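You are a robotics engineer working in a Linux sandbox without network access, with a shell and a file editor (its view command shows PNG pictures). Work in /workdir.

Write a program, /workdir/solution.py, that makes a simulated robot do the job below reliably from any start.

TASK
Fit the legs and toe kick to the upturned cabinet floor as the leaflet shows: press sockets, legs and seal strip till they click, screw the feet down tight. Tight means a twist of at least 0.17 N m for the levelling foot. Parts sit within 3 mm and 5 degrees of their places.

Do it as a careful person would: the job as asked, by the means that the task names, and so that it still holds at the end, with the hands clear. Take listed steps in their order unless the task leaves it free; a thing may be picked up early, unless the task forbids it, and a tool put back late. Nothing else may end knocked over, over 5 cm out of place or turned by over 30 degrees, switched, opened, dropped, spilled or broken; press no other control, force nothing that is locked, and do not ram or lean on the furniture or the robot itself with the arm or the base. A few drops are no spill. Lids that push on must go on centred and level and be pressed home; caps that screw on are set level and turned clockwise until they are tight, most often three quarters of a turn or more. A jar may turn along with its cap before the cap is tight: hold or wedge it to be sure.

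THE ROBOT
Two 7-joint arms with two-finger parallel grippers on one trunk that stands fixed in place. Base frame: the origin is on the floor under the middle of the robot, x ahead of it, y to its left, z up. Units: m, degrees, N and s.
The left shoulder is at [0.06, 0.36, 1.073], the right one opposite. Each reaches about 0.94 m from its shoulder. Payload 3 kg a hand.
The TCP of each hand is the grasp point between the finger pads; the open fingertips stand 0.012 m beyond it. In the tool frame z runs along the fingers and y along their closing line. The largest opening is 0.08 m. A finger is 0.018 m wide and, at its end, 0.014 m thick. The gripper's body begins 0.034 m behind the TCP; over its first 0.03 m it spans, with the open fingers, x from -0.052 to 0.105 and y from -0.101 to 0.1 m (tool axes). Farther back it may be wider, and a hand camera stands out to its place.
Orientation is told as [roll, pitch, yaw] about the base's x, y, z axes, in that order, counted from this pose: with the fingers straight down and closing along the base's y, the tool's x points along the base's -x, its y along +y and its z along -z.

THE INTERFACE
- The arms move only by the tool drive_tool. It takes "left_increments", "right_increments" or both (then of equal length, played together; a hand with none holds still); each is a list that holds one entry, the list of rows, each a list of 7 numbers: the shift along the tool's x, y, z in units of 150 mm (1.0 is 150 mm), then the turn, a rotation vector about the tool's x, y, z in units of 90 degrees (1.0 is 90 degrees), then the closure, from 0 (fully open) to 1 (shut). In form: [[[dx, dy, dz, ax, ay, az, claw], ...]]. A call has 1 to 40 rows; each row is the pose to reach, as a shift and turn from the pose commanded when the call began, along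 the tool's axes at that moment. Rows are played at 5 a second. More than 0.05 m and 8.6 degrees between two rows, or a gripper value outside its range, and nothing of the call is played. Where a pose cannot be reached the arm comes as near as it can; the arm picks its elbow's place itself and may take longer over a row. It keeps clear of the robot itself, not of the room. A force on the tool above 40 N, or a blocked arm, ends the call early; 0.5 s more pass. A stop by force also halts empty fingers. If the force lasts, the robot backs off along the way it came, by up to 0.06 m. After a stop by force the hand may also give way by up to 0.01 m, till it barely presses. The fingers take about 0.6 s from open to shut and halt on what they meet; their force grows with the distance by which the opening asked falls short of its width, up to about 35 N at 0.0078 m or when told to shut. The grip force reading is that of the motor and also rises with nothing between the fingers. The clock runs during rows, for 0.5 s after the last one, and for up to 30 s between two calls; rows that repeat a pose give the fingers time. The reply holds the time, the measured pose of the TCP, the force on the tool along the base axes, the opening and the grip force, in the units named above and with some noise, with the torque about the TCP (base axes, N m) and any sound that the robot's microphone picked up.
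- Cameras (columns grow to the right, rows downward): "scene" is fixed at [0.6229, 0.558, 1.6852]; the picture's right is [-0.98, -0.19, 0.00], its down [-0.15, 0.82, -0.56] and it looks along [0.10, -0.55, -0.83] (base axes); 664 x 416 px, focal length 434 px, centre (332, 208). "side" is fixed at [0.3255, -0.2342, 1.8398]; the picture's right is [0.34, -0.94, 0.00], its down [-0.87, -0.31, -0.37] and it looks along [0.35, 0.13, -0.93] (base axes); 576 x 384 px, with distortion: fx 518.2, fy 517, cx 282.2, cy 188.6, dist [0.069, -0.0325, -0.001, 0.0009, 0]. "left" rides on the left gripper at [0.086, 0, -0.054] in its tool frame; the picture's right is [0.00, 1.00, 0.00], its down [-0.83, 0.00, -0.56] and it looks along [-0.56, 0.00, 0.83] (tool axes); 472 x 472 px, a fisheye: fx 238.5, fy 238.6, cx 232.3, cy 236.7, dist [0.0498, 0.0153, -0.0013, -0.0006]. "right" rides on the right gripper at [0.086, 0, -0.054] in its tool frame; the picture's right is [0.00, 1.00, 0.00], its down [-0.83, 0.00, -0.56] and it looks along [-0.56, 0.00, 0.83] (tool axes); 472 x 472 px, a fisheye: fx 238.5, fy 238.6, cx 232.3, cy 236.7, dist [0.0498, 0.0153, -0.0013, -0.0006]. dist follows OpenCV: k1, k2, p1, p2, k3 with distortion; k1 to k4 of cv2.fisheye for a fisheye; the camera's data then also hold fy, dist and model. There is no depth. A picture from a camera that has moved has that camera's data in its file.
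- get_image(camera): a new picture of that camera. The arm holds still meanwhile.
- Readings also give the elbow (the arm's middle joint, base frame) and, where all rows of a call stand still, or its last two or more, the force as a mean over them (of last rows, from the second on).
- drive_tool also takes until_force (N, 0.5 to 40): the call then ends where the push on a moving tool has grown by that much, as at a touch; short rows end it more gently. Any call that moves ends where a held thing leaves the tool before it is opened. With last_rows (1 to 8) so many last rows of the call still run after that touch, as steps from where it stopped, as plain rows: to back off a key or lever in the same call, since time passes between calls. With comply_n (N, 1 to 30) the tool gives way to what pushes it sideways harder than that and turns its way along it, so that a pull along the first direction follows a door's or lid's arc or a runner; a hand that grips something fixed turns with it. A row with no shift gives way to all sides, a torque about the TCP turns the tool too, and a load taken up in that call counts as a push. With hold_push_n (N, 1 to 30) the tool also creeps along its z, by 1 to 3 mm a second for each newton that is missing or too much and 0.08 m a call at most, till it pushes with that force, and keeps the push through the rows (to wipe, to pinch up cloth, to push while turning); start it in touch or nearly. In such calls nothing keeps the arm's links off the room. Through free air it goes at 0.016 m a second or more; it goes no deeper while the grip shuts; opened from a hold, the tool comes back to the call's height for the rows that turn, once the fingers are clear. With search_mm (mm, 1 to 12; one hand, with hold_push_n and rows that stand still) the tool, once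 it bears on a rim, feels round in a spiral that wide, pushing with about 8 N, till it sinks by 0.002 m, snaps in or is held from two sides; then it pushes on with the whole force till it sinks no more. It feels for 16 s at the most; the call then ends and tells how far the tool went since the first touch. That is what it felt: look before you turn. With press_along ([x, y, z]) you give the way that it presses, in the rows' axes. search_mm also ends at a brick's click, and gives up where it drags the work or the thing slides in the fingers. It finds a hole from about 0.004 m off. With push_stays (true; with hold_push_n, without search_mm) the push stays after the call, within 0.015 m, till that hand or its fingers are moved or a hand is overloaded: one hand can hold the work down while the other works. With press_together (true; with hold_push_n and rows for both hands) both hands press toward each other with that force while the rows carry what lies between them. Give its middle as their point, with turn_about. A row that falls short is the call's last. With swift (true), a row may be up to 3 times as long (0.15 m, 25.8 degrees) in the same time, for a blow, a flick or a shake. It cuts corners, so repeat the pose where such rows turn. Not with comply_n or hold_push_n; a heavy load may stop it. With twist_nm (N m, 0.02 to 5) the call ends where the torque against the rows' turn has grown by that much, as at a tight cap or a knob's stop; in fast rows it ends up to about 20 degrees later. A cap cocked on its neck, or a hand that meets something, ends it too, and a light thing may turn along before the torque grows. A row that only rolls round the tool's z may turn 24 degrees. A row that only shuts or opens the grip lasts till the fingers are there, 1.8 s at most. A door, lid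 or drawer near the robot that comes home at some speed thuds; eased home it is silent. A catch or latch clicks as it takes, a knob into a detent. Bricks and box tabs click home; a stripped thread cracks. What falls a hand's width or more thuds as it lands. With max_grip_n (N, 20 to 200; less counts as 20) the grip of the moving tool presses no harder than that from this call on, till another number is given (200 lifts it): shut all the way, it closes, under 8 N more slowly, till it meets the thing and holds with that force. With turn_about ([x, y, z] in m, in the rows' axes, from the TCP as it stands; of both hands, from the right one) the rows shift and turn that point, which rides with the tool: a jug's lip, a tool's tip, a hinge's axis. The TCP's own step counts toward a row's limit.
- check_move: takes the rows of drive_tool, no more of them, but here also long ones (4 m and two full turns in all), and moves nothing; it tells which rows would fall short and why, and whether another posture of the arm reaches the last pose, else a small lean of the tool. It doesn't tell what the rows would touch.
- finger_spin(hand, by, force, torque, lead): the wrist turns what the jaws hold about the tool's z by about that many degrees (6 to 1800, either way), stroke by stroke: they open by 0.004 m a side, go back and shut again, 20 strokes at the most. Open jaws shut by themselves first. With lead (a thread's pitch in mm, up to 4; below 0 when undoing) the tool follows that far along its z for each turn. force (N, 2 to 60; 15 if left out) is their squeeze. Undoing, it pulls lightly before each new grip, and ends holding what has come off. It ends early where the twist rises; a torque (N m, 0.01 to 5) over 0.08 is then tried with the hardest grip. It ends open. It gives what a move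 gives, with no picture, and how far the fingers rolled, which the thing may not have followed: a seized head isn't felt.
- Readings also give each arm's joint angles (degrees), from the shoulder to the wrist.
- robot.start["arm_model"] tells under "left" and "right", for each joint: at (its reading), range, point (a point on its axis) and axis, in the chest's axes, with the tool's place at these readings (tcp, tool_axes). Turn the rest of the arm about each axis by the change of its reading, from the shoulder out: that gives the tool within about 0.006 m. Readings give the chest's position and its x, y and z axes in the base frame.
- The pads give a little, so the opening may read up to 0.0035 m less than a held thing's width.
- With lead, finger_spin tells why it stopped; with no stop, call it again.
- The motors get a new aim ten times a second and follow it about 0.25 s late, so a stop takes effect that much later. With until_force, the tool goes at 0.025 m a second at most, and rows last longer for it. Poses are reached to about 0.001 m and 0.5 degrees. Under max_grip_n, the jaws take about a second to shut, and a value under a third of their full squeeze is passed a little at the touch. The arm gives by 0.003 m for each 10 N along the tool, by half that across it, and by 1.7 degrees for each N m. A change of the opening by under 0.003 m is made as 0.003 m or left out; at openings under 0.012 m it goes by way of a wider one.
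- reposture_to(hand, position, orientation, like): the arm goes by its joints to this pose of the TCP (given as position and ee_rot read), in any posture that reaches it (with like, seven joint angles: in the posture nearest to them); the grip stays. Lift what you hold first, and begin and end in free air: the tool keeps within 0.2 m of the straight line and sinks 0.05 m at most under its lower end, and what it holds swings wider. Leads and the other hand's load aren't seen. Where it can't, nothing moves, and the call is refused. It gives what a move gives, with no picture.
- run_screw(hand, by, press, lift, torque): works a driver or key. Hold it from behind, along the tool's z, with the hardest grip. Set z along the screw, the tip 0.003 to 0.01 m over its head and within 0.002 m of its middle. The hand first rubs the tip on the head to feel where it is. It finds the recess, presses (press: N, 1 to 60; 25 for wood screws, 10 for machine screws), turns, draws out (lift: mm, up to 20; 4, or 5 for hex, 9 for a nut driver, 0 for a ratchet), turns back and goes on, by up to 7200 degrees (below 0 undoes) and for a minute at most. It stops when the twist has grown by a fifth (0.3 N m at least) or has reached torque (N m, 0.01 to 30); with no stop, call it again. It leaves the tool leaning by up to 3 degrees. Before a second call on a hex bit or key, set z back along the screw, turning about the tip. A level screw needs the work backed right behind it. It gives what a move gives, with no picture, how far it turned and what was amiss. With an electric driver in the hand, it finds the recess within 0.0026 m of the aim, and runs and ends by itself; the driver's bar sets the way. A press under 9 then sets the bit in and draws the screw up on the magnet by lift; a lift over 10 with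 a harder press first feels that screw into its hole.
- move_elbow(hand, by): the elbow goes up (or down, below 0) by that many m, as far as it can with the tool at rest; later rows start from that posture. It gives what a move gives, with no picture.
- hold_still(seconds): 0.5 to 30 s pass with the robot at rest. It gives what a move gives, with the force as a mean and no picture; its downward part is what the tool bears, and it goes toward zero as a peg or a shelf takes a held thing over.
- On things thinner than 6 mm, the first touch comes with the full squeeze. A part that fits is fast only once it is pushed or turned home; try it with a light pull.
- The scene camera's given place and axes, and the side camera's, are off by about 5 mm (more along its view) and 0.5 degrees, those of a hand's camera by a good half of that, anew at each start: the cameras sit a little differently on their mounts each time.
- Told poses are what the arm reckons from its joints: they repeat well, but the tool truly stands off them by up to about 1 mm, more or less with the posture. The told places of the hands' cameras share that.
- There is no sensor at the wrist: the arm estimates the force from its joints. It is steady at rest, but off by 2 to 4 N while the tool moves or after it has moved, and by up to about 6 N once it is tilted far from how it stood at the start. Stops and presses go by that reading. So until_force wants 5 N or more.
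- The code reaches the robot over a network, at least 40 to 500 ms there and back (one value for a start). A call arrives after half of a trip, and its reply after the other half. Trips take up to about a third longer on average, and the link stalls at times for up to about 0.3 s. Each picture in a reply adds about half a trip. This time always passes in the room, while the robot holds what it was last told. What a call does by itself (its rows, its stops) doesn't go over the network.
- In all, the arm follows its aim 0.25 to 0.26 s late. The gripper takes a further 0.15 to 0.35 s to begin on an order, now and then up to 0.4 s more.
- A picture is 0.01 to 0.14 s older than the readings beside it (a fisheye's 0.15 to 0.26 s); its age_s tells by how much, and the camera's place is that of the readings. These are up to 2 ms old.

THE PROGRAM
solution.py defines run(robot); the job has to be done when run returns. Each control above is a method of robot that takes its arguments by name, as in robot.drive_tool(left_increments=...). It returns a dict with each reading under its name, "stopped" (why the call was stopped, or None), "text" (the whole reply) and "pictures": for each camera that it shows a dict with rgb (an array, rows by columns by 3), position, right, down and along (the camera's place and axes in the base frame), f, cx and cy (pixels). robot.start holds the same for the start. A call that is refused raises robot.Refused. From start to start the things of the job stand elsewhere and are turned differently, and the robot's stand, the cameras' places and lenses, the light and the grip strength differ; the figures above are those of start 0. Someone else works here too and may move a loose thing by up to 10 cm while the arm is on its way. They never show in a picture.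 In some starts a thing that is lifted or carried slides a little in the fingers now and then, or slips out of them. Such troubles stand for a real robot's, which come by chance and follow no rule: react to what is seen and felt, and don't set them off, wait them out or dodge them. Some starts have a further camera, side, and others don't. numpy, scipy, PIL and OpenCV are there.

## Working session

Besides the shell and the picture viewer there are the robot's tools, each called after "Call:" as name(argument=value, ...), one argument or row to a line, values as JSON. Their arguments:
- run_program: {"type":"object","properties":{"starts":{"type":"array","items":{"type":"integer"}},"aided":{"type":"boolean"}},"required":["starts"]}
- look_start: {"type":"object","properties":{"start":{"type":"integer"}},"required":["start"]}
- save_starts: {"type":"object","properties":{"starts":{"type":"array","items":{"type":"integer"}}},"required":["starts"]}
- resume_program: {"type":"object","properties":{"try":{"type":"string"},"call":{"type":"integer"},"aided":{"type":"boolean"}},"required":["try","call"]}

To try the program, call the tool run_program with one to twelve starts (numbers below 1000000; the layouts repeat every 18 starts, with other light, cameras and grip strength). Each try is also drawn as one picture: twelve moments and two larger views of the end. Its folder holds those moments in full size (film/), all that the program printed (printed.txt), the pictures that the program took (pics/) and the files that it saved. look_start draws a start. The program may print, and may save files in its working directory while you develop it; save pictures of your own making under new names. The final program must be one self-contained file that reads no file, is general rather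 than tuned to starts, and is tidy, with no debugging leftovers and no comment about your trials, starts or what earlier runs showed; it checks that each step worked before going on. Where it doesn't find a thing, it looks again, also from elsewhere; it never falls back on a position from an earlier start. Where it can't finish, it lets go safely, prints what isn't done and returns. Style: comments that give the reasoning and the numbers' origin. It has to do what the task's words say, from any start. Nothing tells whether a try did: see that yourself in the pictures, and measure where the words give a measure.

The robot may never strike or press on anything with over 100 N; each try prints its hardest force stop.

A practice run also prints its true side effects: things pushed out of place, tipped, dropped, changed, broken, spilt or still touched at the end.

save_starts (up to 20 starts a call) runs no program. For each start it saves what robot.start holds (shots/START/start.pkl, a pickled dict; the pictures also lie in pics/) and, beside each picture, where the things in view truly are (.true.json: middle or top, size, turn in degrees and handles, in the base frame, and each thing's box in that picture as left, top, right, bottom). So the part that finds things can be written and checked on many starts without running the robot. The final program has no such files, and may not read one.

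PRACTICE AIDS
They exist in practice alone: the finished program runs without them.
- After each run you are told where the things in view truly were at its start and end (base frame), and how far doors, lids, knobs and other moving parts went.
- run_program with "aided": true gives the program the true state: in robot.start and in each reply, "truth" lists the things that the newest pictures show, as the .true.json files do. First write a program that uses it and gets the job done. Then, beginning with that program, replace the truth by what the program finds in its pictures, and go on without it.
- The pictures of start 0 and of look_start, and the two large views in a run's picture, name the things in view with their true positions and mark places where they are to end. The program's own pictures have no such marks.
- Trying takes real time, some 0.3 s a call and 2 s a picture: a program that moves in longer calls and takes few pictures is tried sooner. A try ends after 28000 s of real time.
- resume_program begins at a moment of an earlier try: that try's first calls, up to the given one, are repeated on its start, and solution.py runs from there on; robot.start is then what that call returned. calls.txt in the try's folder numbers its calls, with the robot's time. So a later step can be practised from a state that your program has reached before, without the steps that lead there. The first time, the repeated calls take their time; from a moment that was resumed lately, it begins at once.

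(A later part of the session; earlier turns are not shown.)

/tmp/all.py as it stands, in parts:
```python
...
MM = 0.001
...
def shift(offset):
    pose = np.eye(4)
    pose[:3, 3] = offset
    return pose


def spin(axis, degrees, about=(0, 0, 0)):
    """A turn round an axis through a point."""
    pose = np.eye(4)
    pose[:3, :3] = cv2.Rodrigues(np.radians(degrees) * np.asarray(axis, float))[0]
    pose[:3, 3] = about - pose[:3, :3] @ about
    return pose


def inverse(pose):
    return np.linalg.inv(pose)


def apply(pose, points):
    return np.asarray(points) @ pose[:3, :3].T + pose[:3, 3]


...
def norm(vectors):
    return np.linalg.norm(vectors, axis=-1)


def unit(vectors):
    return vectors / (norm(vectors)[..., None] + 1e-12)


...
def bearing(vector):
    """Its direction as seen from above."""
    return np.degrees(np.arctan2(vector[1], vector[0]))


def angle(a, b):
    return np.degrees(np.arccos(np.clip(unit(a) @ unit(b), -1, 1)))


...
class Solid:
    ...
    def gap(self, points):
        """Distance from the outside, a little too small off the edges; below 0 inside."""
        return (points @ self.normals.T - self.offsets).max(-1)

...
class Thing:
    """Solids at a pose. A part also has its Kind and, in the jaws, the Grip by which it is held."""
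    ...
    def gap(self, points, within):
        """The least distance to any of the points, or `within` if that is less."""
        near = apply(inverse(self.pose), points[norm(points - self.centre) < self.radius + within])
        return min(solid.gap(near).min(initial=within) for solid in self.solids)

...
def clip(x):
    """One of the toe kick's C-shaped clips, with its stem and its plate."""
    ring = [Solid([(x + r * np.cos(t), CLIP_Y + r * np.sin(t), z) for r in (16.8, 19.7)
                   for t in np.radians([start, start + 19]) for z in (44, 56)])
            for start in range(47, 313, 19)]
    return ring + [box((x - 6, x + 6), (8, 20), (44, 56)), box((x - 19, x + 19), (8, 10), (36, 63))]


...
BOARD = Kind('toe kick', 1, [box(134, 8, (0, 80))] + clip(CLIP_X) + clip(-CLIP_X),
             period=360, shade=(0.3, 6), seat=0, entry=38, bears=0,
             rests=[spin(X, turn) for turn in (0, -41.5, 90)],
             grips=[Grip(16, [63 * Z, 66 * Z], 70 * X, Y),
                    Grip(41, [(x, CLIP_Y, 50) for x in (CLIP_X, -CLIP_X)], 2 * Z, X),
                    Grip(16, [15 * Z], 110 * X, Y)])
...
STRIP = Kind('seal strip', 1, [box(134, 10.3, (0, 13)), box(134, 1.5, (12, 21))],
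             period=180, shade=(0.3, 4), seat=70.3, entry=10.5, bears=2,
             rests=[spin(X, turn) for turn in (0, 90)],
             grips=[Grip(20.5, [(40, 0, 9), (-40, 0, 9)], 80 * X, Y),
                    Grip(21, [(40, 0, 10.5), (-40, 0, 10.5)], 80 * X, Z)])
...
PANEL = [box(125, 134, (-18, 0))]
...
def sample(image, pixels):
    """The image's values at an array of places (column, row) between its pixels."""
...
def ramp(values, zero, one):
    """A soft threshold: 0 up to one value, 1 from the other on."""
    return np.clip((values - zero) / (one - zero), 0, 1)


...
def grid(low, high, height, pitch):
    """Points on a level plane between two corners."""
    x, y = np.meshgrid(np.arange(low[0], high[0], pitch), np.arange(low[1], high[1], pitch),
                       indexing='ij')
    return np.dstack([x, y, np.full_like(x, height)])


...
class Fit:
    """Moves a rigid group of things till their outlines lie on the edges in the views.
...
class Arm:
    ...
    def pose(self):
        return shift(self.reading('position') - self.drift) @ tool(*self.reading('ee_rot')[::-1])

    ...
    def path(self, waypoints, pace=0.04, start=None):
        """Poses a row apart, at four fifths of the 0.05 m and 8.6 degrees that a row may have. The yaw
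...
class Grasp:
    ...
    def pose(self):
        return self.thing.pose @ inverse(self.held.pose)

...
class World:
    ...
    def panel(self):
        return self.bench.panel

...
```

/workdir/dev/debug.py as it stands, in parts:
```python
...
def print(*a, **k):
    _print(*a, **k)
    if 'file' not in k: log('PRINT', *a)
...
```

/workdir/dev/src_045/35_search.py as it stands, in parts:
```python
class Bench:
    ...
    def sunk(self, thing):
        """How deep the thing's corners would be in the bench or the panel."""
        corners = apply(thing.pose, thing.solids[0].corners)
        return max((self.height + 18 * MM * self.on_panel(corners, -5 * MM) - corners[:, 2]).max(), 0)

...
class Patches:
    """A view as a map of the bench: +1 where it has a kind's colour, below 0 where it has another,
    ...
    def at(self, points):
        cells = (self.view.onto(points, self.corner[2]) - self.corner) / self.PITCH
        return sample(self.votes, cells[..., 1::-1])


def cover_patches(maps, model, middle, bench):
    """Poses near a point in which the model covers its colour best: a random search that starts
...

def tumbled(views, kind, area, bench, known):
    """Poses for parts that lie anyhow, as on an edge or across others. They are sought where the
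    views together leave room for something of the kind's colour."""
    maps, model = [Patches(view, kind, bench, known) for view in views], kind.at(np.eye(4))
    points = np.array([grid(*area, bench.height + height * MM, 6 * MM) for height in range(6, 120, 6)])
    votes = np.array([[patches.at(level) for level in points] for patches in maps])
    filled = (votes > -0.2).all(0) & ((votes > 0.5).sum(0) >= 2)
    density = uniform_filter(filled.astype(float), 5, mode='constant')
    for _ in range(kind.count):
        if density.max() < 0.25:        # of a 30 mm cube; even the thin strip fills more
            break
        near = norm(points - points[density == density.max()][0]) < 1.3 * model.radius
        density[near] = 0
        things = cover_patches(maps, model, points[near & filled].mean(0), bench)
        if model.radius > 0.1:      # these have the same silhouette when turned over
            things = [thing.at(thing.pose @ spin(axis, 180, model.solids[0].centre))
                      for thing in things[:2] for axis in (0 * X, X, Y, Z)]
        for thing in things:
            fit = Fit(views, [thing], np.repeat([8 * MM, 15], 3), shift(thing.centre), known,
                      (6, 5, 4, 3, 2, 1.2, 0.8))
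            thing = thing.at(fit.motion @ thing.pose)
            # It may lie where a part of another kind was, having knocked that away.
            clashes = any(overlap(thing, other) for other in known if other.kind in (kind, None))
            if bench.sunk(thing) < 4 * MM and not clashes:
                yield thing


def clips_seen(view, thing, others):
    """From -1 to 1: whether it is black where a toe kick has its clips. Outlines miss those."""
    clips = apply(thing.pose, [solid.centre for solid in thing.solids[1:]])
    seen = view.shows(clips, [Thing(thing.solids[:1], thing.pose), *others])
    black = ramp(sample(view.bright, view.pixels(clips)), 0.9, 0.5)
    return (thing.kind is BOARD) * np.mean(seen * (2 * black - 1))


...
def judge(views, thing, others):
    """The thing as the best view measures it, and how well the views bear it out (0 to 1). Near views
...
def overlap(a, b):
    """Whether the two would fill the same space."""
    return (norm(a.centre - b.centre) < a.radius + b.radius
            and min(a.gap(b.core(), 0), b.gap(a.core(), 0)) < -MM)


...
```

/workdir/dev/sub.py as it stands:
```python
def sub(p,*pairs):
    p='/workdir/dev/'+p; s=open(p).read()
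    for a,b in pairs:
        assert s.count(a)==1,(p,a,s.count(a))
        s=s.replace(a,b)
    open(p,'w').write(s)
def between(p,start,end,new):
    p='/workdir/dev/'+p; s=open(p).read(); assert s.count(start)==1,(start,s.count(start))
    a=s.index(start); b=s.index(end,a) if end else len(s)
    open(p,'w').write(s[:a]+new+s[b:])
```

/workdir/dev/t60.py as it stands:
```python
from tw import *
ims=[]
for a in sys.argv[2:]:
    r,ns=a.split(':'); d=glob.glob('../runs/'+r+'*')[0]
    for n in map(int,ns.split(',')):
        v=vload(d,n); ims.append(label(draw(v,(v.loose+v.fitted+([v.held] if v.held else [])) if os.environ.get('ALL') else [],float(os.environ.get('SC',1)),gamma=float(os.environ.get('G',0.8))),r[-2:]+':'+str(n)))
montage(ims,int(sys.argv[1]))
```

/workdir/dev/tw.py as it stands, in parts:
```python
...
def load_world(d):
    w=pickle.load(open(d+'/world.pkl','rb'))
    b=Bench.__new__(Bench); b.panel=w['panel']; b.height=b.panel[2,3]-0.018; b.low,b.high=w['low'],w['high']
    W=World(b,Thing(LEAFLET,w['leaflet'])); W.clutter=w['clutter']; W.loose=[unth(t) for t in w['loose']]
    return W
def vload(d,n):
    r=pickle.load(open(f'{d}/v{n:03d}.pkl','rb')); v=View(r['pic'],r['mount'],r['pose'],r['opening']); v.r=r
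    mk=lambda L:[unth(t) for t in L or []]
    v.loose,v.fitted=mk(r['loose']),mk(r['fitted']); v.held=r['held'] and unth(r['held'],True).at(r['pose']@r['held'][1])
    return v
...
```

```bash
cd /workdir/dev; cat > /tmp/p3.py <<'EOF'
import sys; sys.path.insert(0,'/workdir/dev')
from sub import *
between('src/35_search.py', "def tumbled(views, kind, area, bench, known):", "def clips_seen(",
'''def in_patches(views, kind, area, bench, known):
    """Rough poses where the views together leave room for something of the kind's colour."""
    maps, model = [Patches(view, kind, bench, known) for view in views], kind.at(np.eye(4))
    points = np.array([grid(*area, bench.height + height * MM, 6 * MM) for height in range(6, 120, 6)])
    votes = np.array([[patches.at(level) for level in points] for patches in maps])
    filled = (votes > -0.2).all(0) & ((votes > 0.5).sum(0) >= 2)
    density = uniform_filter(filled.astype(float), 5, mode='constant')
    for _ in range(kind.count):
        if density.max() < 0.25:        # of a 30 mm cube
            break
        near = norm(points - points[density == density.max()][0]) < 1.3 * model.radius
        density[near] = 0
        things = cover_patches(maps, model, points[near & filled].mean(0), bench)
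        if kind is BOARD:       # it has much the same silhouette when turned over
            things = [thing.at(thing.pose @ spin(axis, 180, model.solids[0].centre))
                      for thing in things[:2] for axis in (0 * X, X, Y, Z)]
        yield from things


def doubled(rise, run):
    """Directions in a picture at twice their angle, so that opposite ones add up."""
    twice = 2 * np.arctan2(rise, run)
    return np.dstack([np.cos(twice), np.sin(twice)])


def between_edges(views, area, bench, known):
    """Rough poses for the seal strip, whose grey hardly differs from the panel's white: a random
    search for a rod (middle, bearing, slope) that has a straight edge along either side in all views."""
    marks = np.arange(-150, 151, 12) * MM       # the outer two lie beyond each end
    edges = []
    for view in views:
        right, down = (cv2.Sobel(view.tone[..., 1], cv2.CV_32F, *order) / 8 for order in ((1, 0), (0, 1)))
        edges.append(doubled(right, -down) * ramp(np.hypot(right, down), 0.01, 0.08)[..., None])

    def scores(rods, maps, lanes):
        yaw, slope = np.radians(rods[:, 3:].T)
        axis = np.c_[np.cos(yaw) * np.cos(slope), np.sin(yaw) * np.cos(slope), np.sin(slope)]
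        line = rods[:, None, :3] + marks[:, None] * axis[:, None]
        # The large things have long edges too, but it cannot lie inside them.
        gaps = [thing.solids[0].gap(apply(inverse(thing.pose), line)) for thing in known if thing.radius > 0.1]
        total = -6 * ramp(np.min(gaps + [line[..., 2] - bench.height], 0)[:, 2:-2], 8 * MM, 0).sum(1)
        for (view, image), (offset, weight) in itertools.product(zip(views, maps), lanes):
            pixels = view.pixels(line + offset * MM * unit(np.cross(axis, rods[:, :3] - view.eye))[:, None])
            along = (sample(image, pixels) * doubled(*np.gradient(pixels, axis=1).transpose(2, 0, 1)[::-1]))
            total += along.sum(2).clip(0) @ np.where(abs(marks) < 0.134, weight, -abs(weight))
        return total

    random = np.random.default_rng(0)
    rods = random.uniform([*area[0], bench.height, 0, -25], [*area[1], bench.height + 0.14, 180, 25], (20000, 5))
    # First the blurred band; then its two sides, 21 mm apart, with no such edge just outside them.
    for count, sizes, blur, lanes in ((400, np.geomspace(1, 0.4, 40), 4, [(0, 1)]),
                                      (100, np.geomspace(0.7, 0.05, 300), 2,
                                       [(-17.5, -1), (-10.5, 1), (10.5, 1), (17.5, -1)])):
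        maps = [cv2.GaussianBlur(image, (0, 0), blur) for image in edges]
        rods = rods[np.argsort(-scores(rods, maps, lanes))[:count]]
        best = scores(rods, maps, lanes)
        for size in sizes:      # half the steps follow the spread of the others
            spread = (random.permutation(rods) - random.permutation(rods)) * random.choice([0, 0.5], (count, 1))
            tried = rods + spread + size * random.normal(size=rods.shape) * [0.012, 0.012, 0.012, 3, 4]
            better = (new := scores(tried, maps, lanes)) > best
            rods[better], best[better] = tried[better], new[better]
    *middle, yaw, slope = rods[best.argmax()]
    return [STRIP.at(shift(middle) @ spin(Z, yaw) @ spin(Y, -slope) @ spin(X, roll) @ shift(-9 * MM * Z))
            for roll in range(0, 360, 30)]


def tumbled(views, kind, area, bench, known):
    """Poses for parts that lie anyhow, as on an edge or across others."""
    for thing in (between_edges(views, area, bench, known) if kind is STRIP
                  else in_patches(views, kind, area, bench, known)):
        fit = Fit(views, [thing], np.repeat([8 * MM, 15], 3), shift(thing.centre), known,
                  (6, 5, 4, 3, 2, 1.2, 0.8))
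        thing = thing.at(fit.motion @ thing.pose)
        # It may lie where a part of another kind was, having knocked that away.
        clashes = any(overlap(thing, other) for other in known if other.kind in (kind, None))
        if bench.sunk(thing) < 4 * MM and not clashes:
            yield thing


''')
EOF
python3 /tmp/p3.py
cat > t63.py <<'EOF'
from st import *
import time
for a in sys.argv[1:]:
    r,ns=a.split(':'); d=glob.glob('../runs/'+r+'*')[0]; W=load_world(d); n=int(ns)
    vs=[vload(d,n+i) for i in range(3)]; v=vs[0]; W.bench.panel=v.r['panel']; known=[t for t in v.loose if t.kind is not STRIP]+v.fitted+[W.leaflet,Thing(PANEL,W.panel)]
    tr=[(t['centre'],t['yaw'],t['tilt']) for u in vs for t in u.r['truth'] if 'strip' in t['name']][-1:]
    side=1 if v.r['name']=='left' else -1
    onp=abs(v.r['pose'][1,3]-W.panel[1,3])<0.15
    span = sorted(W.panel[1, 3] + side * np.array((-0.15, 0.2) if onp else (0.1,0.6)))
    area = np.array([[W.bench.low[0], max(span[0],W.bench.low[1]-0.02)], [W.bench.high[0], span[1]]])
    t=time.time(); out=[(judge(vs,th,known)[1],th) for th in tumbled(vs,STRIP,area,W.bench,known)]
    print(a,tr,f'{time.time()-t:.1f}s', ' | '.join(f'{s:.2f} {(th.centre*1000).round()} {bearing(th.pose[:,0]):.0f} tilt {angle(th.pose[:3,2],Z):.0f}' for s,th in sorted(out,key=lambda e:-e[0])[:3]))
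EOF
python3 t63.py 050_start70:100 050_start70:103 050_start72:97 050_start72:103 050_start75:180 050_start75:183; grep -h "found.*seal strip[0-9]" ../runs/0[2-5]*/log.txt -l | head -0; for f in $(grep -l "found.*seal strip[1-9][0-9]*@" ../runs/0[3-5]*/log.txt); do grep -B8 "found.*seal strip[1-9][0-9]*@" $f | grep "look \|found.*seal strip[1-9]" | sed 's/  */ /g; s/^\[[^]]*\]//' | grep -B3 "found" | tr '\n' ' ' | sed "s#^#$(basename $(dirname $f)) #" | cut -c1-330; echo; done
```

```text
050_start70:100 [([0.72, -0.105, 0.785], 14.0, 130)] 7.8s 0.84 [ 718. -106.  780.] 14 tilt 141 | 0.84 [ 719. -109.  783.] 14 tilt 79 | 0.83 [ 719. -105.  785.] 14 tilt 49
050_start70:103 [([0.72, -0.105, 0.785], 14.0, 130)] 5.2s 0.16 [552. -86. 729.] 90 tilt 177 | 0.15 [557. -85. 733.] 92 tilt 90 | 0.07 [552. -85. 737.] 90 tilt 6
050_start72:97 [([0.67, -0.108, 0.798], -135.0, 106)] 7.5s 0.72 [ 663. -113.  803.] 46 tilt 26 | 0.70 [ 665. -115.  795.] 46 tilt 153 | 0.70 [ 665. -115.  795.] 46 tilt 154
050_start72:103 [([0.67, -0.108, 0.798], -135.0, 106)] 5.0s 0.04 [550. -87. 735.] 90 tilt 1 | 0.00 [551. -86. 732.] 91 tilt 60
050_start75:180 [([0.643, -0.177, 0.851], 63.0, 0)] 7.9s 0.86 [ 642. -177.  843.] 63 tilt 179 | 0.86 [ 644. -178.  847.] 63 tilt 138 | 0.83 [ 641. -175.  847.] 63 tilt 137
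050_start75:183 [([0.643, -0.177, 0.851], 63.0, 0)] 7.5s 0.91 [ 639. -176.  849.] 62 tilt 151 | 0.91 [ 639. -176.  849.] 62 tilt 152 | 0.91 [ 639. -176.  849.] 62 tilt 152
042_start0  look 46 left   look 47 left   found seal strip90@[627.6 127. 731.3] 0.86  look 56 left   look 57 left   found seal strip90@[627.8 126.2 731.3] 0.86 

050_start66  look 79 right   look 80 right   found seal strip97@[ 606.2 -272.5 799.4] 0.82  look 83 right   look 84 right   found seal strip34@[ 605. -270.7 802.7] 0.87 

050_start69  look 107 right   look 108 right   look 109 right   found seal strip@[ 724. -421. 730.4] 0.84 | seal strip93@[ 723.4 -418.8 745.1] 0.60 

050_start70  look 90 right   look 91 right   found seal strip20@[ 637.6 -274.1 735.5] 0.77  look 93 right   look 94 right   look 95 right   found seal strip90@[ 634. -292. 730.9] 0.77 

050_start71  look 83 right   look 84 right   found seal strip90@[ 681.5 -173.8 748.5] 0.78  look 89 left   look 90 left   found seal strip90@[651.3 160.7 730.5] 0.73 

050_start72  look 92 right   look 93 right   look 94 right   found seal strip90@[ 655. -310.3 731.2] 0.87 

050_start77  look 86 right   look 87 right   look 88 right   found seal strip90@[ 730.5 -451.1 730.4] 0.83 
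```

```bash
cd /workdir/dev; for s in 66 71; do n=$(grep "ADVANCE seal" ../runs/050_start$s/log.txt | head -1 | cut -c2-5); echo "== $s"; W=190 ./B 050_start$s $n | grep -v "found $\|fit " | head -44; done
```

```text
== 66
[ 726 1512.2] < choose_grasp Grasp(right seal strip@[ 685.9 -468.3 730.7] g0 [ 725.66 -472.61 734.2 ] lean [0. 0.] yaw -6.1 cost 11) 0.4s 
[ 735 1529.9] DROP seal strip [ 685. -468. 737.] tilt 0
[ 738 1534.2] PRINT Trouble: the right arm did not get there (out of reach).
[ 742 1541.9] DROP seal strip [ 625. -225. 877.] tilt 0
[ 745 1546.5] PRINT Trouble: the seal strip slipped out of the right hand.
[ 758 1566.0] found seal strip97@[ 606.2 -272.5 799.4] 0.82
[ 758 1566.0] < choose_grasp Grasp(right seal strip97@[ 606.2 -272.5 799.4] g1 [ 619.76 -241.99 825.29] lean [2.32 7.11] yaw 72.0 cost 61) 1.6s 
[ 762 1602.5] PRINT Trouble: the seal strip is not where it was.
[ 775 1622.7] found seal strip34@[ 605. -270.7 802.7] 0.87
[ 775 1622.7] < choose_grasp Grasp(right seal strip34@[ 605. -270.7 802.7] g0 [ 591.62 -302.39 782.57] lean [28.62 -9.23] yaw 67.8 cost 78) 0.2s 
[ 783 1667.6] DROP seal strip [ 604. -270. 809.] tilt 34
[ 788 1673.2] look 86 right HELD r seal strip err(tool) [ 8.1 -0.1 4. ] tilt 33 vs 34 yaw 0
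[ 788 1673.2] hold 86 seal strip moved [0.3 0.4 2.5] 0.5 sup 0.87
[ 791 1678.3] look 87 right HELD r seal strip err(tool) [ 8. -0.3 1.2] tilt 3 vs 0 yaw 0
[ 791 1678.3] hold 87 seal strip moved [ 0.1 -0.2 1.2] 0.1 sup 0.81
[ 792 1682.4] < set_on [ 604.34 -125.65 825.03] lean [-2.98 0.04] yaw 89.6 0.7s z 824.3
[ 832 1749.0] PRINT Trouble: the seal strip did not click.
[ 835 1752.4] look 88 right HELD r seal strip err(tool) [ 8.3 -0.7 -1.6] tilt 3 vs 0 yaw -0
[ 835 1752.4] hold 88 seal strip moved [ 0.3 -0.2 -1.9] 0.4 sup 0.85
[ 838 1776.0] < set_on [ 605.02 -125.03 823.02] lean [-2.57 0.01] yaw 89.8 0.7s z 821.4
[ 878 1842.5] PRINT Trouble: the seal strip did not click.
[ 879 1843.9] > lay_down right None
[ 879 1843.9] < choose_grasp Grasp(left seal strip@[657. 164. 730.7] g0 [691.64 183.99 734.2 ] lean [0. 0.] yaw 30.0 cost 12) 0.1s 
[ 888 1863.0] < choose_grasp Grasp(left seal strip@[657. 164. 730.7] g0 [691.64 183.99 734.2 ] lean [0. 0.] yaw 30.0 cost 12) 0.2s 
[ 900 1884.4] look 90 left HELD l seal strip err(tool) [6.3 0.7 0.4] tilt 0 vs 0 yaw -0
[ 900 1884.4] hold 90 seal strip moved [-0. 0.4 0.2] 0.1 sup 0.94
[ 905 1893.1] look 91 left HELD l seal strip err(tool) [ 7.3 -0.6 0.5] tilt 0 vs 0 yaw 0
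[ 905 1893.1] hold 91 seal strip moved [0.4 0.1 0.4] 0.5 sup 0.93
[ 906 1897.3] < set_on [ 604.81 -125.47 823.11] lean [-0.32 0.01] yaw -90.2 1.0s z 822.6
[ 950 1969.6] PRINT Trouble: the seal strip did not click.
[ 953 1973.0] look 92 left HELD l seal strip err(tool) [ 6.2 -0.1 -5. ] tilt 5 vs 0 yaw 0
[ 953 1973.0] hold 92 seal strip moved [-0.2 0. -5.4] 2.4 sup 0.78
[ 955 1975.2] look 93 left HELD l seal strip err(tool) [ 6.9 -0.5 0.3] tilt 3 vs 0 yaw -0
[ 955 1975.2] hold 93 seal strip moved [ 0. -0. -0.1] 0.3 sup 0.81
[ 957 1980.9] < set_on [ 606.03 -125.9 819.4 ] lean [-3.1 -0.01] yaw -89.8 1.2s z 821.1
[1004 2060.9] PRINT All parts are fitted.
[1004 2060.9] END cpu 267.676538338
== 71
[ 728 1385.6] < choose_grasp Grasp(right seal strip@[ 810.8 -493.4 730.7] g0 [ 771.23 -487.55 734.2 ] lean [0. 0.] yaw 171.7 cost 22) 0.4s 
[ 738 1401.8] look 81 right HELD r seal strip err(tool) [-0.6 0.7 0.1] tilt 0 vs 0 yaw -0
[ 738 1401.8] hold 81 seal strip moved [-0. 0. -0.4] 0.1 sup 0.99
[ 741 1407.0] DROP seal strip [ 660. -182. 872.] tilt 0
[ 744 1410.6] PRINT Trouble: the seal strip slipped out of the right hand.
[ 758 1429.3] found seal strip90@[ 681.5 -173.8 748.5] 0.78
[ 758 1429.3] < choose_grasp Grasp(right seal strip90@[ 681.5 -173.8 748.5] g1 AWKWARD [ 675.9 -261.33 752.71] lean [-0.03 0.01] yaw 86.4 cost 12) 43.8s 
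[ 766 1472.4] DROP seal strip [ 683. -174. 764.] tilt 90
[ 771 1476.9] look 86 right HELD r seal strip err(tool) [ 0.3 -3.4 15.5] tilt 90 vs 90 yaw 0
[ 771 1476.9] hold 86 seal strip moved [-0.4 -0.1 6.5] 0.1 sup 0.46
[ 771 1476.9] > lay_down right None
[ 771 1476.9] < choose_grasp Grasp(right seal strip90@[651.5 164.5 730.5] g1 [611.52 164.55 734.25] lean [0. 0.] yaw -180.0 cost 26) 5.7s 
[ 771 1476.9] < choose_grasp None 5.6s 
[ 781 1505.5] < lay_down None 11.9s 
[ 781 1505.5] < choose_grasp Grasp(right seal strip90@[651.5 164.5 730.5] g1 [611.52 164.55 734.25] lean [0. 0.] yaw -180.0 cost 26) 5.3s 
[ 788 1520.7] PRINT Trouble: the seal strip is not where it was.
[ 808 1548.9] found seal strip90@[651.3 160.7 730.5] 0.73
[ 808 1548.9] < choose_grasp Grasp(left seal strip90@[651.3 160.7 730.5] g1 [691.25 161.05 734.25] lean [0. 0.] yaw 0.5 cost 27) 3.5s 
[ 816 1595.8] DROP seal strip [652. 160. 746.] tilt 90
[ 821 1604.6] look 92 left HELD l seal strip err(tool) [ 0.4 0.7 -0.1] tilt 94 vs 90 yaw -0
[ 821 1604.6] hold 92 seal strip moved [0. 0.8 0.6] 0.2 sup 0.97
[ 821 1604.6] > hand_over left [726.05 -22.78 896.98] lean [-45.01 -0. ] yaw -0.2 Grasp(right seal strip45@[686. -25.2 893.2] g0 [646.04 -26.82 894.74] lean [45.01 -0. ] yaw 0.1 cost 0)
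[ 828 1616.0] look 93 right HELD l seal strip err(tool) [-0. -0.4 -0.5] tilt 49 vs 45 yaw 0
[ 828 1616.0] hold 93 seal strip moved [ 0.1 -0.2 -0.6] 0.1 sup 0.89
[ 833 1623.8] PRINT Trouble: the left arm did not get there (stopped in row 4 (right hand): the force on the tool passed its limit at 40 N (the readings are from after the stop); the command
[ 845 1642.0] look 94 right HELD r seal strip err(tool) [-3. 0. 2.2] tilt 3 vs 0 yaw -1
[ 845 1642.0] hold 94 seal strip moved [-3.4 0.1 1.9] 0.3 sup 0.86
[ 847 1643.5] look 95 right HELD r seal strip err(tool) [ 0.8 -0.5 0.3] tilt 3 vs 0 yaw -0
[ 847 1643.5] hold 95 seal strip moved [ 0.1 -0. -0.1] 0.1 sup 0.88
[ 849 1649.0] < set_on [ 603.94 -128.43 823.32] lean [-0.45 -0. ] yaw 90.4 1.5s z 825.1
[ 858 1664.0] PRINT All parts are fitted.
[ 858 1664.0] END cpu 379.687510992
```

```bash
cd /workdir/dev; ALL=1 python3 t60.py 3 050_start66:82,85,86,87,89,90,91 050_start70:92,98
```

```text
(no output)
```

View /workdir/v/a.png

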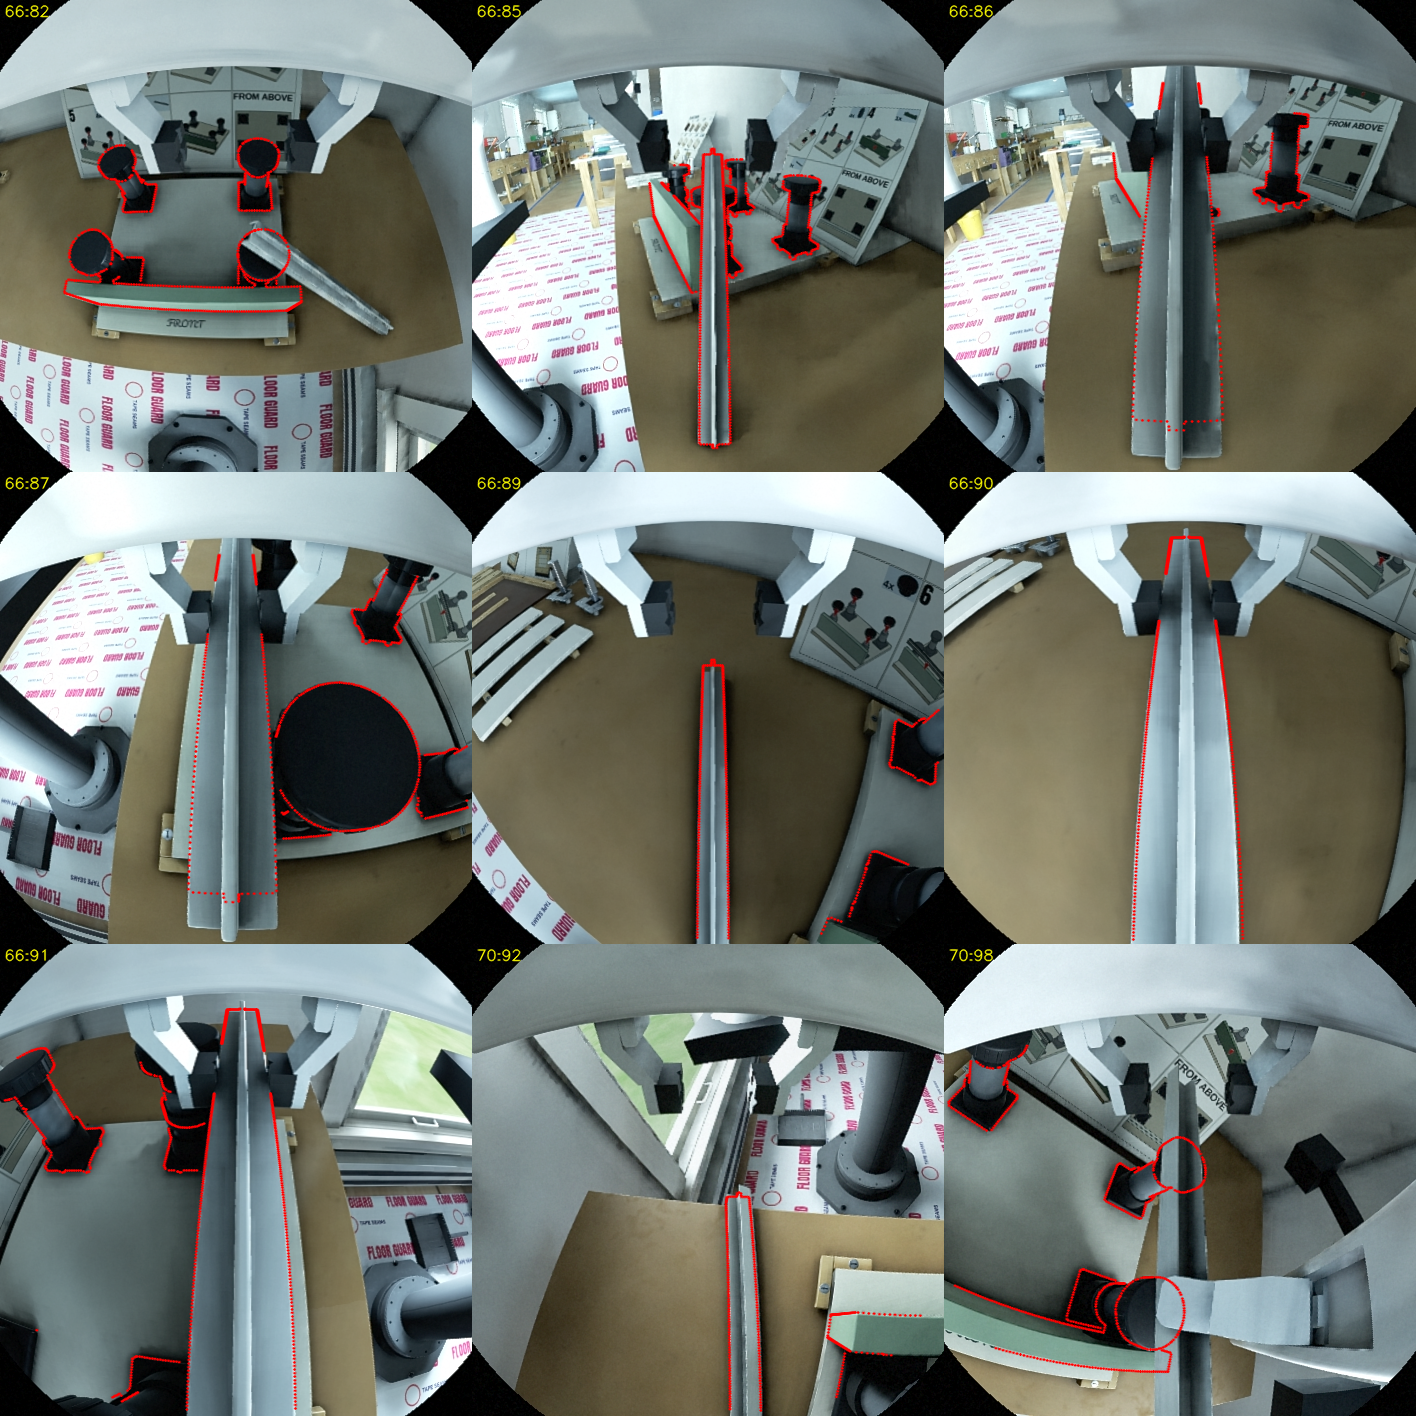

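```bash
cd /workdir/dev; S='s/ J \[.*sw -*[0-9]*//; s/ T \[[^]]*\]//; s/{.stops so far.*}//'; W=330 ./C 050_start70 810 814 | sed "$S" | cut -c1-200; echo; W=330 ./C 050_start70 840 855 | sed "$S" | grep -v "\. [lr] 6" | cut -c1-220; echo; W=330 ./C 050_start71 828 836 | sed "$S" | cut -c1-200; echo;  W=330 ./C 050_start77 870 879 | sed "$S" | cut -c1-200
```

```text
[ 810 1767.8] look 92 left 
[ 811 1770.6] . l 6 [ 521.4 -285.8 787.4] [19.1, 0.2, -165.0] F [-0.8, -1.9, 1.2] o 0.0301 0.1 
[ 812 1773.4] . l 10 {'until_force': 7} [ 526.7 -299.4 744.6] [19.0, 0.3, -165.0] F [-0.6, -1.2, 1.9] o 0.0301 0.1 
[ 813 1775.0] . l 2 {'max_grip_n': 200} [ 526.8 -299.5 745.1] [19.1, 0.5, -165.0] F [-0.5, -1.4, 2.2] o 0.0007 35.8 
[ 813 1775.0] PRINT Trouble: the left hand did not get hold of the seal strip.
[ 813 1775.0] > back_off
[ 814 1776.4] . l 1 [ 526.6 -299.1 744.5] [19.1, 0.5, -165.0] F [0.4, -1.7, 0.6] o 0.0347 0.1 

[ 840 1839.2] . r 2 {'max_grip_n': 200} [ 596.1 -308.5 736.1] [0.0, 9.9, -159.5] F [-0.7, -2.9, 0.7] o 0.0227 35.9 
[ 841 1841.0] . r 5 [ 596. -308.3 772.1] [0.0, 9.8, -159.5] F [0.5, -3.1, -2.0] o 0.0227 36.6 
[ 842 1841.0] look 97 right HELD r seal strip err(tool) [-0.5 3.1 1.8] tilt 138 vs 90 yaw 0
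[ 842 1841.0] hold 97 seal strip moved [ 1.3 -0.5 -3.9] 0.5 sup 0.93
[ 842 1841.0] ADVANCE seal strip None
[ 842 1841.0] > hand_over right [ 646.09 -150.27 899.27] lean [44.86 -0. ] yaw 179.6 Grasp(left seal strip45@[ 686.5 -144.3 893.6] g0 [ 726.01 -138.09 890.57] lean [-44.86 0. ] yaw 9.4 cost 0)
[ 845 1847.3] . r move_elbow {'hand': 'right', 'by': 0.3} [ 633.3 -191.4 907.2] [-33.8, 5.3, -176.6] F [-0.7, -3.6, -2.1] o 0.0227 36.1 
[ 846 1849.1] . r 5 [ 646. -150.5 899. ] [-44.8, -0.1, 179.9] F [-1.6, -3.4, -2.8] o 0.0227 35.7 
[ 849 1855.6] . l 8 [725.9 -60.7 968.7] [-44.4, 6.7, 6.8] F [0.4, -0.6, -0.4] o 0.0347 0.1 
[ 850 1857.2] . l 4 [ 725.3 -102.3 925.8] [-44.6, 6.5, 6.6] F [1.1, -0.7, 1.5] o 0.0347 0.0 
[ 851 1857.2] look 98 left HELD r seal strip err(tool) [-2.4 3.5 5.6] tilt 172 vs 45 yaw 0
[ 851 1857.2] hold 98 seal strip moved [-4.1 -6. 2.8] 1.4 sup 0.75
[ 852 1859.4] . l 2 [ 720.4 -103.2 921.6] [-44.5, 5.5, 8.1] F [0.9, -1.1, 0.9] o 0.0347 0.1 
[ 853 1862.0] . l 9 {'until_force': 7} [ 721.5 -130.7 893.3] [-44.4, 5.5, 8.0] F [0.6, -1.2, -0.3] o 0.0347 0.0 
[ 854 1863.6] . l 2 {'max_grip_n': 200} [ 722. -129.7 892.1] [-44.2, 5.1, 7.6] F [1.6, 1.1, 0.8] o 0.0084 35.6 
[ 854 1863.6] PRINT Trouble: the left hand did not get hold of the seal strip.
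[ 854 1863.6] > back_off
[ 855 1865.0] . l 1 [ 722.1 -130.8 893.1] [-44.4, 5.5, 7.8] F [0.4, -0.6, 0.1] o 0.0353 0.1 

[ 828 1616.0] look 93 right HELD l seal strip err(tool) [-0. -0.4 -0.5] tilt 49 vs 45 yaw 0
[ 828 1616.0] hold 93 seal strip moved [ 0.1 -0.2 -0.6] 0.1 sup 0.89
[ 829 1617.6] . r 2 [645.3 -55.3 922.4] [44.9, -0.2, -0.1] F [0.3, 2.4, 0.1] o 0.0346 0.0 
[ 830 1620.0] . r 9 {'until_force': 7} [645.6 -27.4 894.7] [45.2, -0.5, -0.1] F [-0.1, 3.1, 1.9] o 0.0346 0.0 
[ 831 1621.3] . r 2 {'max_grip_n': 200} [645.8 -27.2 894.7] [45.3, -0.5, -0.1] F [0.3, 3.2, 1.2] o 0.0202 41.9 
[ 832 1622.5] . l 1 [726.1 -24.6 898.6] [-45.1, -0.1, -0.3] F [-2.7, -3.3, 4.0] o 0.031 0.0 
[ 833 1623.8] . l 4 [722.1 0.8 920.6] [-45.9, -1.8, 1.8] F [-1.4, 1.3, -2.5] o 0.032 1.1  STOP  4 (right hand): the force on the tool passed its limit at 40 N (the readings are from after the
[ 833 1623.8] PRINT Trouble: the left arm did not get there ( 4 (right hand): the force on the tool passed its limit at 40 N (the readings are from after the stop); the commanded pose is now the measu
[ 833 1623.8] > back_off
[ 834 1624.8] . l 1 [722.2 -0.1 920.7] [-45.4, -1.4, 1.1] F [-0.8, -0.1, -1.7] o 0.0419 0.1  
[ 835 1626.0] . l 3 [720.2 36.2 955.6] [-45.4, -1.4, 1.1] F [-0.3, -0.5, 1.0] o 0.0419 0.0  
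[ 836 1627.1] . r 3 [639.7 -10.5 957.8] [47.0, -2.1, 2.4] F [-0.1, 3.3, 0.7] o 0.0202 41.5  

[ 870 1810.0] look 91 left HELD r seal strip err(tool) [ 1.1 -1. -2.6] tilt 45 vs 45 yaw 0
[ 870 1810.0] hold 91 seal strip moved [ 1.1 2.9 -1.9] 0.9 sup 0.77
[ 871 1812.0] . l 2 [ 696.2 -162.6 901.9] [-45.1, 0.5, -0.7] F [2.0, 0.8, 0.9] o 0.034 0.0 
[ 872 1814.5] . l 9 {'until_force': 7} [ 695.6 -191.6 874.2] [-45.1, 0.5, -0.7] F [1.8, 1.4, 1.5] o 0.034 0.2 
[ 873 1816.1] . l 2 {'max_grip_n': 200} [ 695.5 -191.8 874. ] [-45.3, 0.5, -0.7] F [1.8, 1.2, 1.5] o 0.02 37.2 
[ 874 1817.2] . r 1 [ 776.2 -199.8 872. ] [45.0, -0.1, -0.3] F [-1.8, 1.5, 0.1] o 0.034 0.1 
[ 875 1818.2] . r move_elbow {'hand': 'right', 'by': 0.3} [ 776.2 -199.8 872. ] [45.0, -0.1, -0.3] F [-1.6, 1.6, -0.1] o 0.034 0.1 
[ 876 1819.8] . r 4 [ 776. -242. 914.5] [45.0, -0.1, -0.3] F [-1.4, 2.0, 0.1] o 0.034 0.1 
[ 877 1821.8] . r 6 [ 679.3 -377.3 1012.8] [13.2, -0.2, 0.3] F [-0.9, 3.1, 0.0] o 0.034 0.1 
[ 878 1823.3] . r 4 [ 640.3 -429.8 1030.3] [-0.1, 0.1, 0.0] F [-1.8, 2.8, 0.8] o 0.034 0.0 
[ 879 1823.3] look 92 left HELD l seal strip err(tool) [-1.2 4. 7.8] tilt 86 vs 45 yaw 1
[ 879 1823.3] hold 92 seal strip moved [ 1.1 -1.4 6.8] 1.5 sup 0.47
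[ 879 1823.3] ADVANCE seal strip None
[ 879 1823.3] > install left None [654.3 -94.2 821.15] lean [0. 0.] yaw -90.2 0
[ 879 1823.3] > set_on left None [654.3 -94.2 821.15] lean [0. 0.] yaw -90.2
```

```bash
cd /workdir/dev; S='s/ J \[.*sw -*[0-9]*//; s/ T \[[^]]*\]//; s/{.stops so far.*}//'; for s in 65 74 75; do W=300 ./T 050_start$s "out of reach" 4 0 | grep -v "^---\|back_off" | sed "$S" | cut -c1-170 | tail -7; echo; done;  n=$(grep "DROP toe" ../runs/050_start76/log.txt | head -1 | cut -c2-5); W=230 ./B 050_start76 $n | grep -v "found $\|fit \|hold\|look" | head -36
```

```text
[ 828 1753.9] . r 2 {'max_grip_n': 200} [ 783.9 -455.8 734.5] [0.1, 0.1, 10.0] F [1.2, 0.0, 1.1] o 0.02 39.4 
[ 829 1754.8] . r 1 [ 783.4 -455.8 740.3] [0.1, 0.0, 10.0] F [1.0, -0.3, 0.4] o 0.02 39.4 
[ 829 1754.8] DROP seal strip [ 744. -463. 737.] tilt 0
[ 830 1756.4] . r 3 [ 783.6 -455.7 740.5] [0.1, 0.0, 10.0] F [0.9, -0.4, 0.8] o 0.032 0.0 
[ 831 1757.9] . r 2 [ 783.6 -455.8 740.5] [0.1, 0.0, 10.0] F [1.2, -0.4, 0.9] o 0.02 39.0 
[ 832 1758.8] . r 1 [ 783.6 -455.8 740.5] [0.1, 0.0, 10.0] F [1.1, -0.4, 0.8] o 0.02 39.1 
[ 832 1758.8] PRINT Trouble: the right arm did not get there (out of reach).

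[ 417 791.8] . r 2 {'max_grip_n': 200} [ 833.9 -429.3 789.3] [-0.4, 0.1, 176.3] F [0.9, 1.7, 2.2] o 0.0158 43.3 
[ 418 792.6] . r 1 [ 834. -429.8 793.8] [-0.4, 0.0, 176.3] F [-0.4, 2.1, -0.8] o 0.0158 43.1 
[ 418 792.6] DROP toe kick [ 836. -405. 764.] tilt 0
[ 419 794.2] . r 3 [ 833.9 -429.8 795.4] [-0.4, 0.0, 176.3] F [-0.7, 1.5, 2.1] o 0.0281 0.0 
[ 420 795.5] . r 2 [ 833.9 -429.8 795.3] [-0.4, 0.1, 176.3] F [-0.4, 1.8, 2.1] o 0.0158 43.2 
[ 421 796.3] . r 1 [ 834. -429.8 795.3] [-0.4, 0.2, 176.4] F [-0.6, 1.0, 3.4] o 0.0158 43.6 
[ 421 796.3] PRINT Trouble: the right arm did not get there (out of reach).

[ 482 1009.7] . r 2 {'max_grip_n': 200} [ 682.7 -363.2 787.4] [0.0, -0.2, 4.3] F [0.1, 0.6, -2.1] o 0.016 38.3 
[ 483 1010.5] . r 1 [ 683.3 -363.1 792.4] [0.0, -0.2, 4.3] F [1.0, 1.9, -2.9] o 0.016 37.7 
[ 483 1010.5] DROP toe kick [ 685. -388. 766.] tilt 0
[ 484 1012.0] . r 3 [ 683. -363.1 792.9] [0.0, -0.3, 4.3] F [0.0, 0.5, -0.6] o 0.0279 0.1 
[ 485 1013.6] . r 2 [ 682.9 -363. 792.8] [0.0, -0.3, 4.3] F [0.0, 1.1, 0.0] o 0.016 38.2 
[ 486 1014.5] . r 1 [ 683. -363. 792.8] [0.0, -0.3, 4.3] F [-0.3, 0.7, -0.8] o 0.016 38.5 
[ 486 1014.5] PRINT Trouble: the right arm did not get there (out of reach).

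[ 370 791.5] DROP toe kick [ 693. -403. 785.] tilt 0
[ 373 796.3] PRINT Trouble: the toe kick slipped out of the right hand.
[ 383 811.5] found toe kick@[ 695. -403.8 759.4] 0.88
[ 383 811.5] < choose_grasp Grasp(right toe kick@[ 695. -403.8 759.4] g0 [ 695.52 -379.04 786.15] lean [0. 0.] yaw -1.1 cost 1) 0.2s 
[ 393 858.7] DROP toe kick [ 680. -320. 885.] tilt 0
[ 396 863.6] PRINT Trouble: the toe kick slipped out of the right hand.
[ 407 880.2] found toe kick93@[ 625. -266.5 755.2] 0.77 | foot@[ 674.7 -356.7 735.4] 0.94 | foot@[ 757.9 -334.3 735.4] 0.91
[ 420 932.8] found foot62@[ 803.1 -160. 758.3] 0.73
[ 420 932.8] < choose_grasp Grasp(right toe kick93@[ 625.9 -267.5 755.2] g1 [ 721.53 -274.89 769.79] lean [-0.04 1.04] yaw -88.0 cost 24) 5.1s 
[ 424 970.1] PRINT Trouble: the toe kick is not where it was.
[ 438 994.7] found toe kick80@[ 624.1 -270.7 758.1] 0.89
[ 438 994.7] < choose_grasp Grasp(right toe kick80@[ 624.1 -270.7 758.1] g1 [ 528.87 -266.59 776.28] lean [ 0.01 -0.14] yaw 92.1 cost 13) 0.8s 
[ 447 1043.7] DROP toe kick [ 625. -270. 793.] tilt 80
[ 450 1048.5] PRINT Trouble: the toe kick slipped out of the right hand.
[ 464 1071.7] found toe kick80@[ 624.1 -273.2 757.9] 0.92
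[ 464 1071.7] < choose_grasp Grasp(right toe kick80@[ 624.1 -273.2 757.9] g1 [ 528.86 -269.15 776.39] lean [ 0. -0.03] yaw 92.1 cost 13) 0.9s 
[ 474 1121.1] < take None 3.1s 
[ 474 1121.1] > hand_over right [ 591.4 -153.83 886.97] lean [40. 0.] yaw 89.9 Grasp(left toe kick40@[ 686.2 -146.2 867.4] g0 [ 686.01 -109.99 871.94] lean [-40. -0.] yaw -179.6 cost 0)
[ 494 1165.4] < hand_over None 5.4s 
[ 501 1187.1] < set_on [603.39 -84.82 807.01] lean [-0.39 -0.68] yaw -90.3 2.7s z 805.8
[ 503 1190.5] < choose_grasp Grasp(right foot62@[ 801.6 -160.1 758.3] g0 [ 810.71 -160.14 766.69] lean [0.01 5. ] yaw -0.1 cost 50) 0.3s 
[ 511 1207.0] PRINT Trouble: the foot is not where it was.
[ 524 1230.2] found foot62@[ 802.5 -165.7 758.3] 0.73
[ 524 1230.2] < choose_grasp Grasp(right foot62@[ 802.5 -165.7 758.3] g0 [ 811.61 -165.87 766.69] lean [0.1 5. ] yaw -1.2 cost 65) 0.3s 
[ 527 1259.5] PRINT Trouble: the foot is not where it was.
[ 540 1281.7] found foot62@[ 802.8 -163.6 758.3] 0.73
[ 540 1281.7] < choose_grasp Grasp(right foot62@[ 802.8 -163.6 758.3] g0 [ 811.91 -163.74 766.69] lean [0.09 5. ] yaw -1.0 cost 85) 0.4s 
[ 543 1317.2] PRINT Trouble: there is less room round the foot than it seemed.
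[ 556 1338.9] found foot62@[ 802.7 -163.8 758.3] 0.75
[ 556 1338.9] < choose_grasp Grasp(right foot62@[ 802.7 -163.8 758.3] g0 [ 811.81 -164.01 766.69] lean [0.14 5. ] yaw -1.6 cost 105) 0.4s 
[ 559 1375.0] PRINT Trouble: there is less room round the foot than it seemed.
[ 572 1396.9] found foot62@[ 802.8 -166.2 758.3] 0.68
[ 572 1396.9] < choose_grasp Grasp(right foot62@[ 802.8 -166.2 758.3] g0 [ 811.91 -166.38 766.69] lean [0.08 5. ] yaw -0.9 cost 121) 0.4s 
[ 575 1428.8] PRINT Trouble: the foot is not where it was.
[ 588 1451.2] found foot62@[ 803. -169.8 758.3] 0.72
[ 588 1451.2] < choose_grasp Grasp(right foot62@[ 803. -169.8 758.3] g0 [ 812.2 -169.95 766.69] lean [0.06 5. ] yaw -0.7 cost 132) 0.4s 
```

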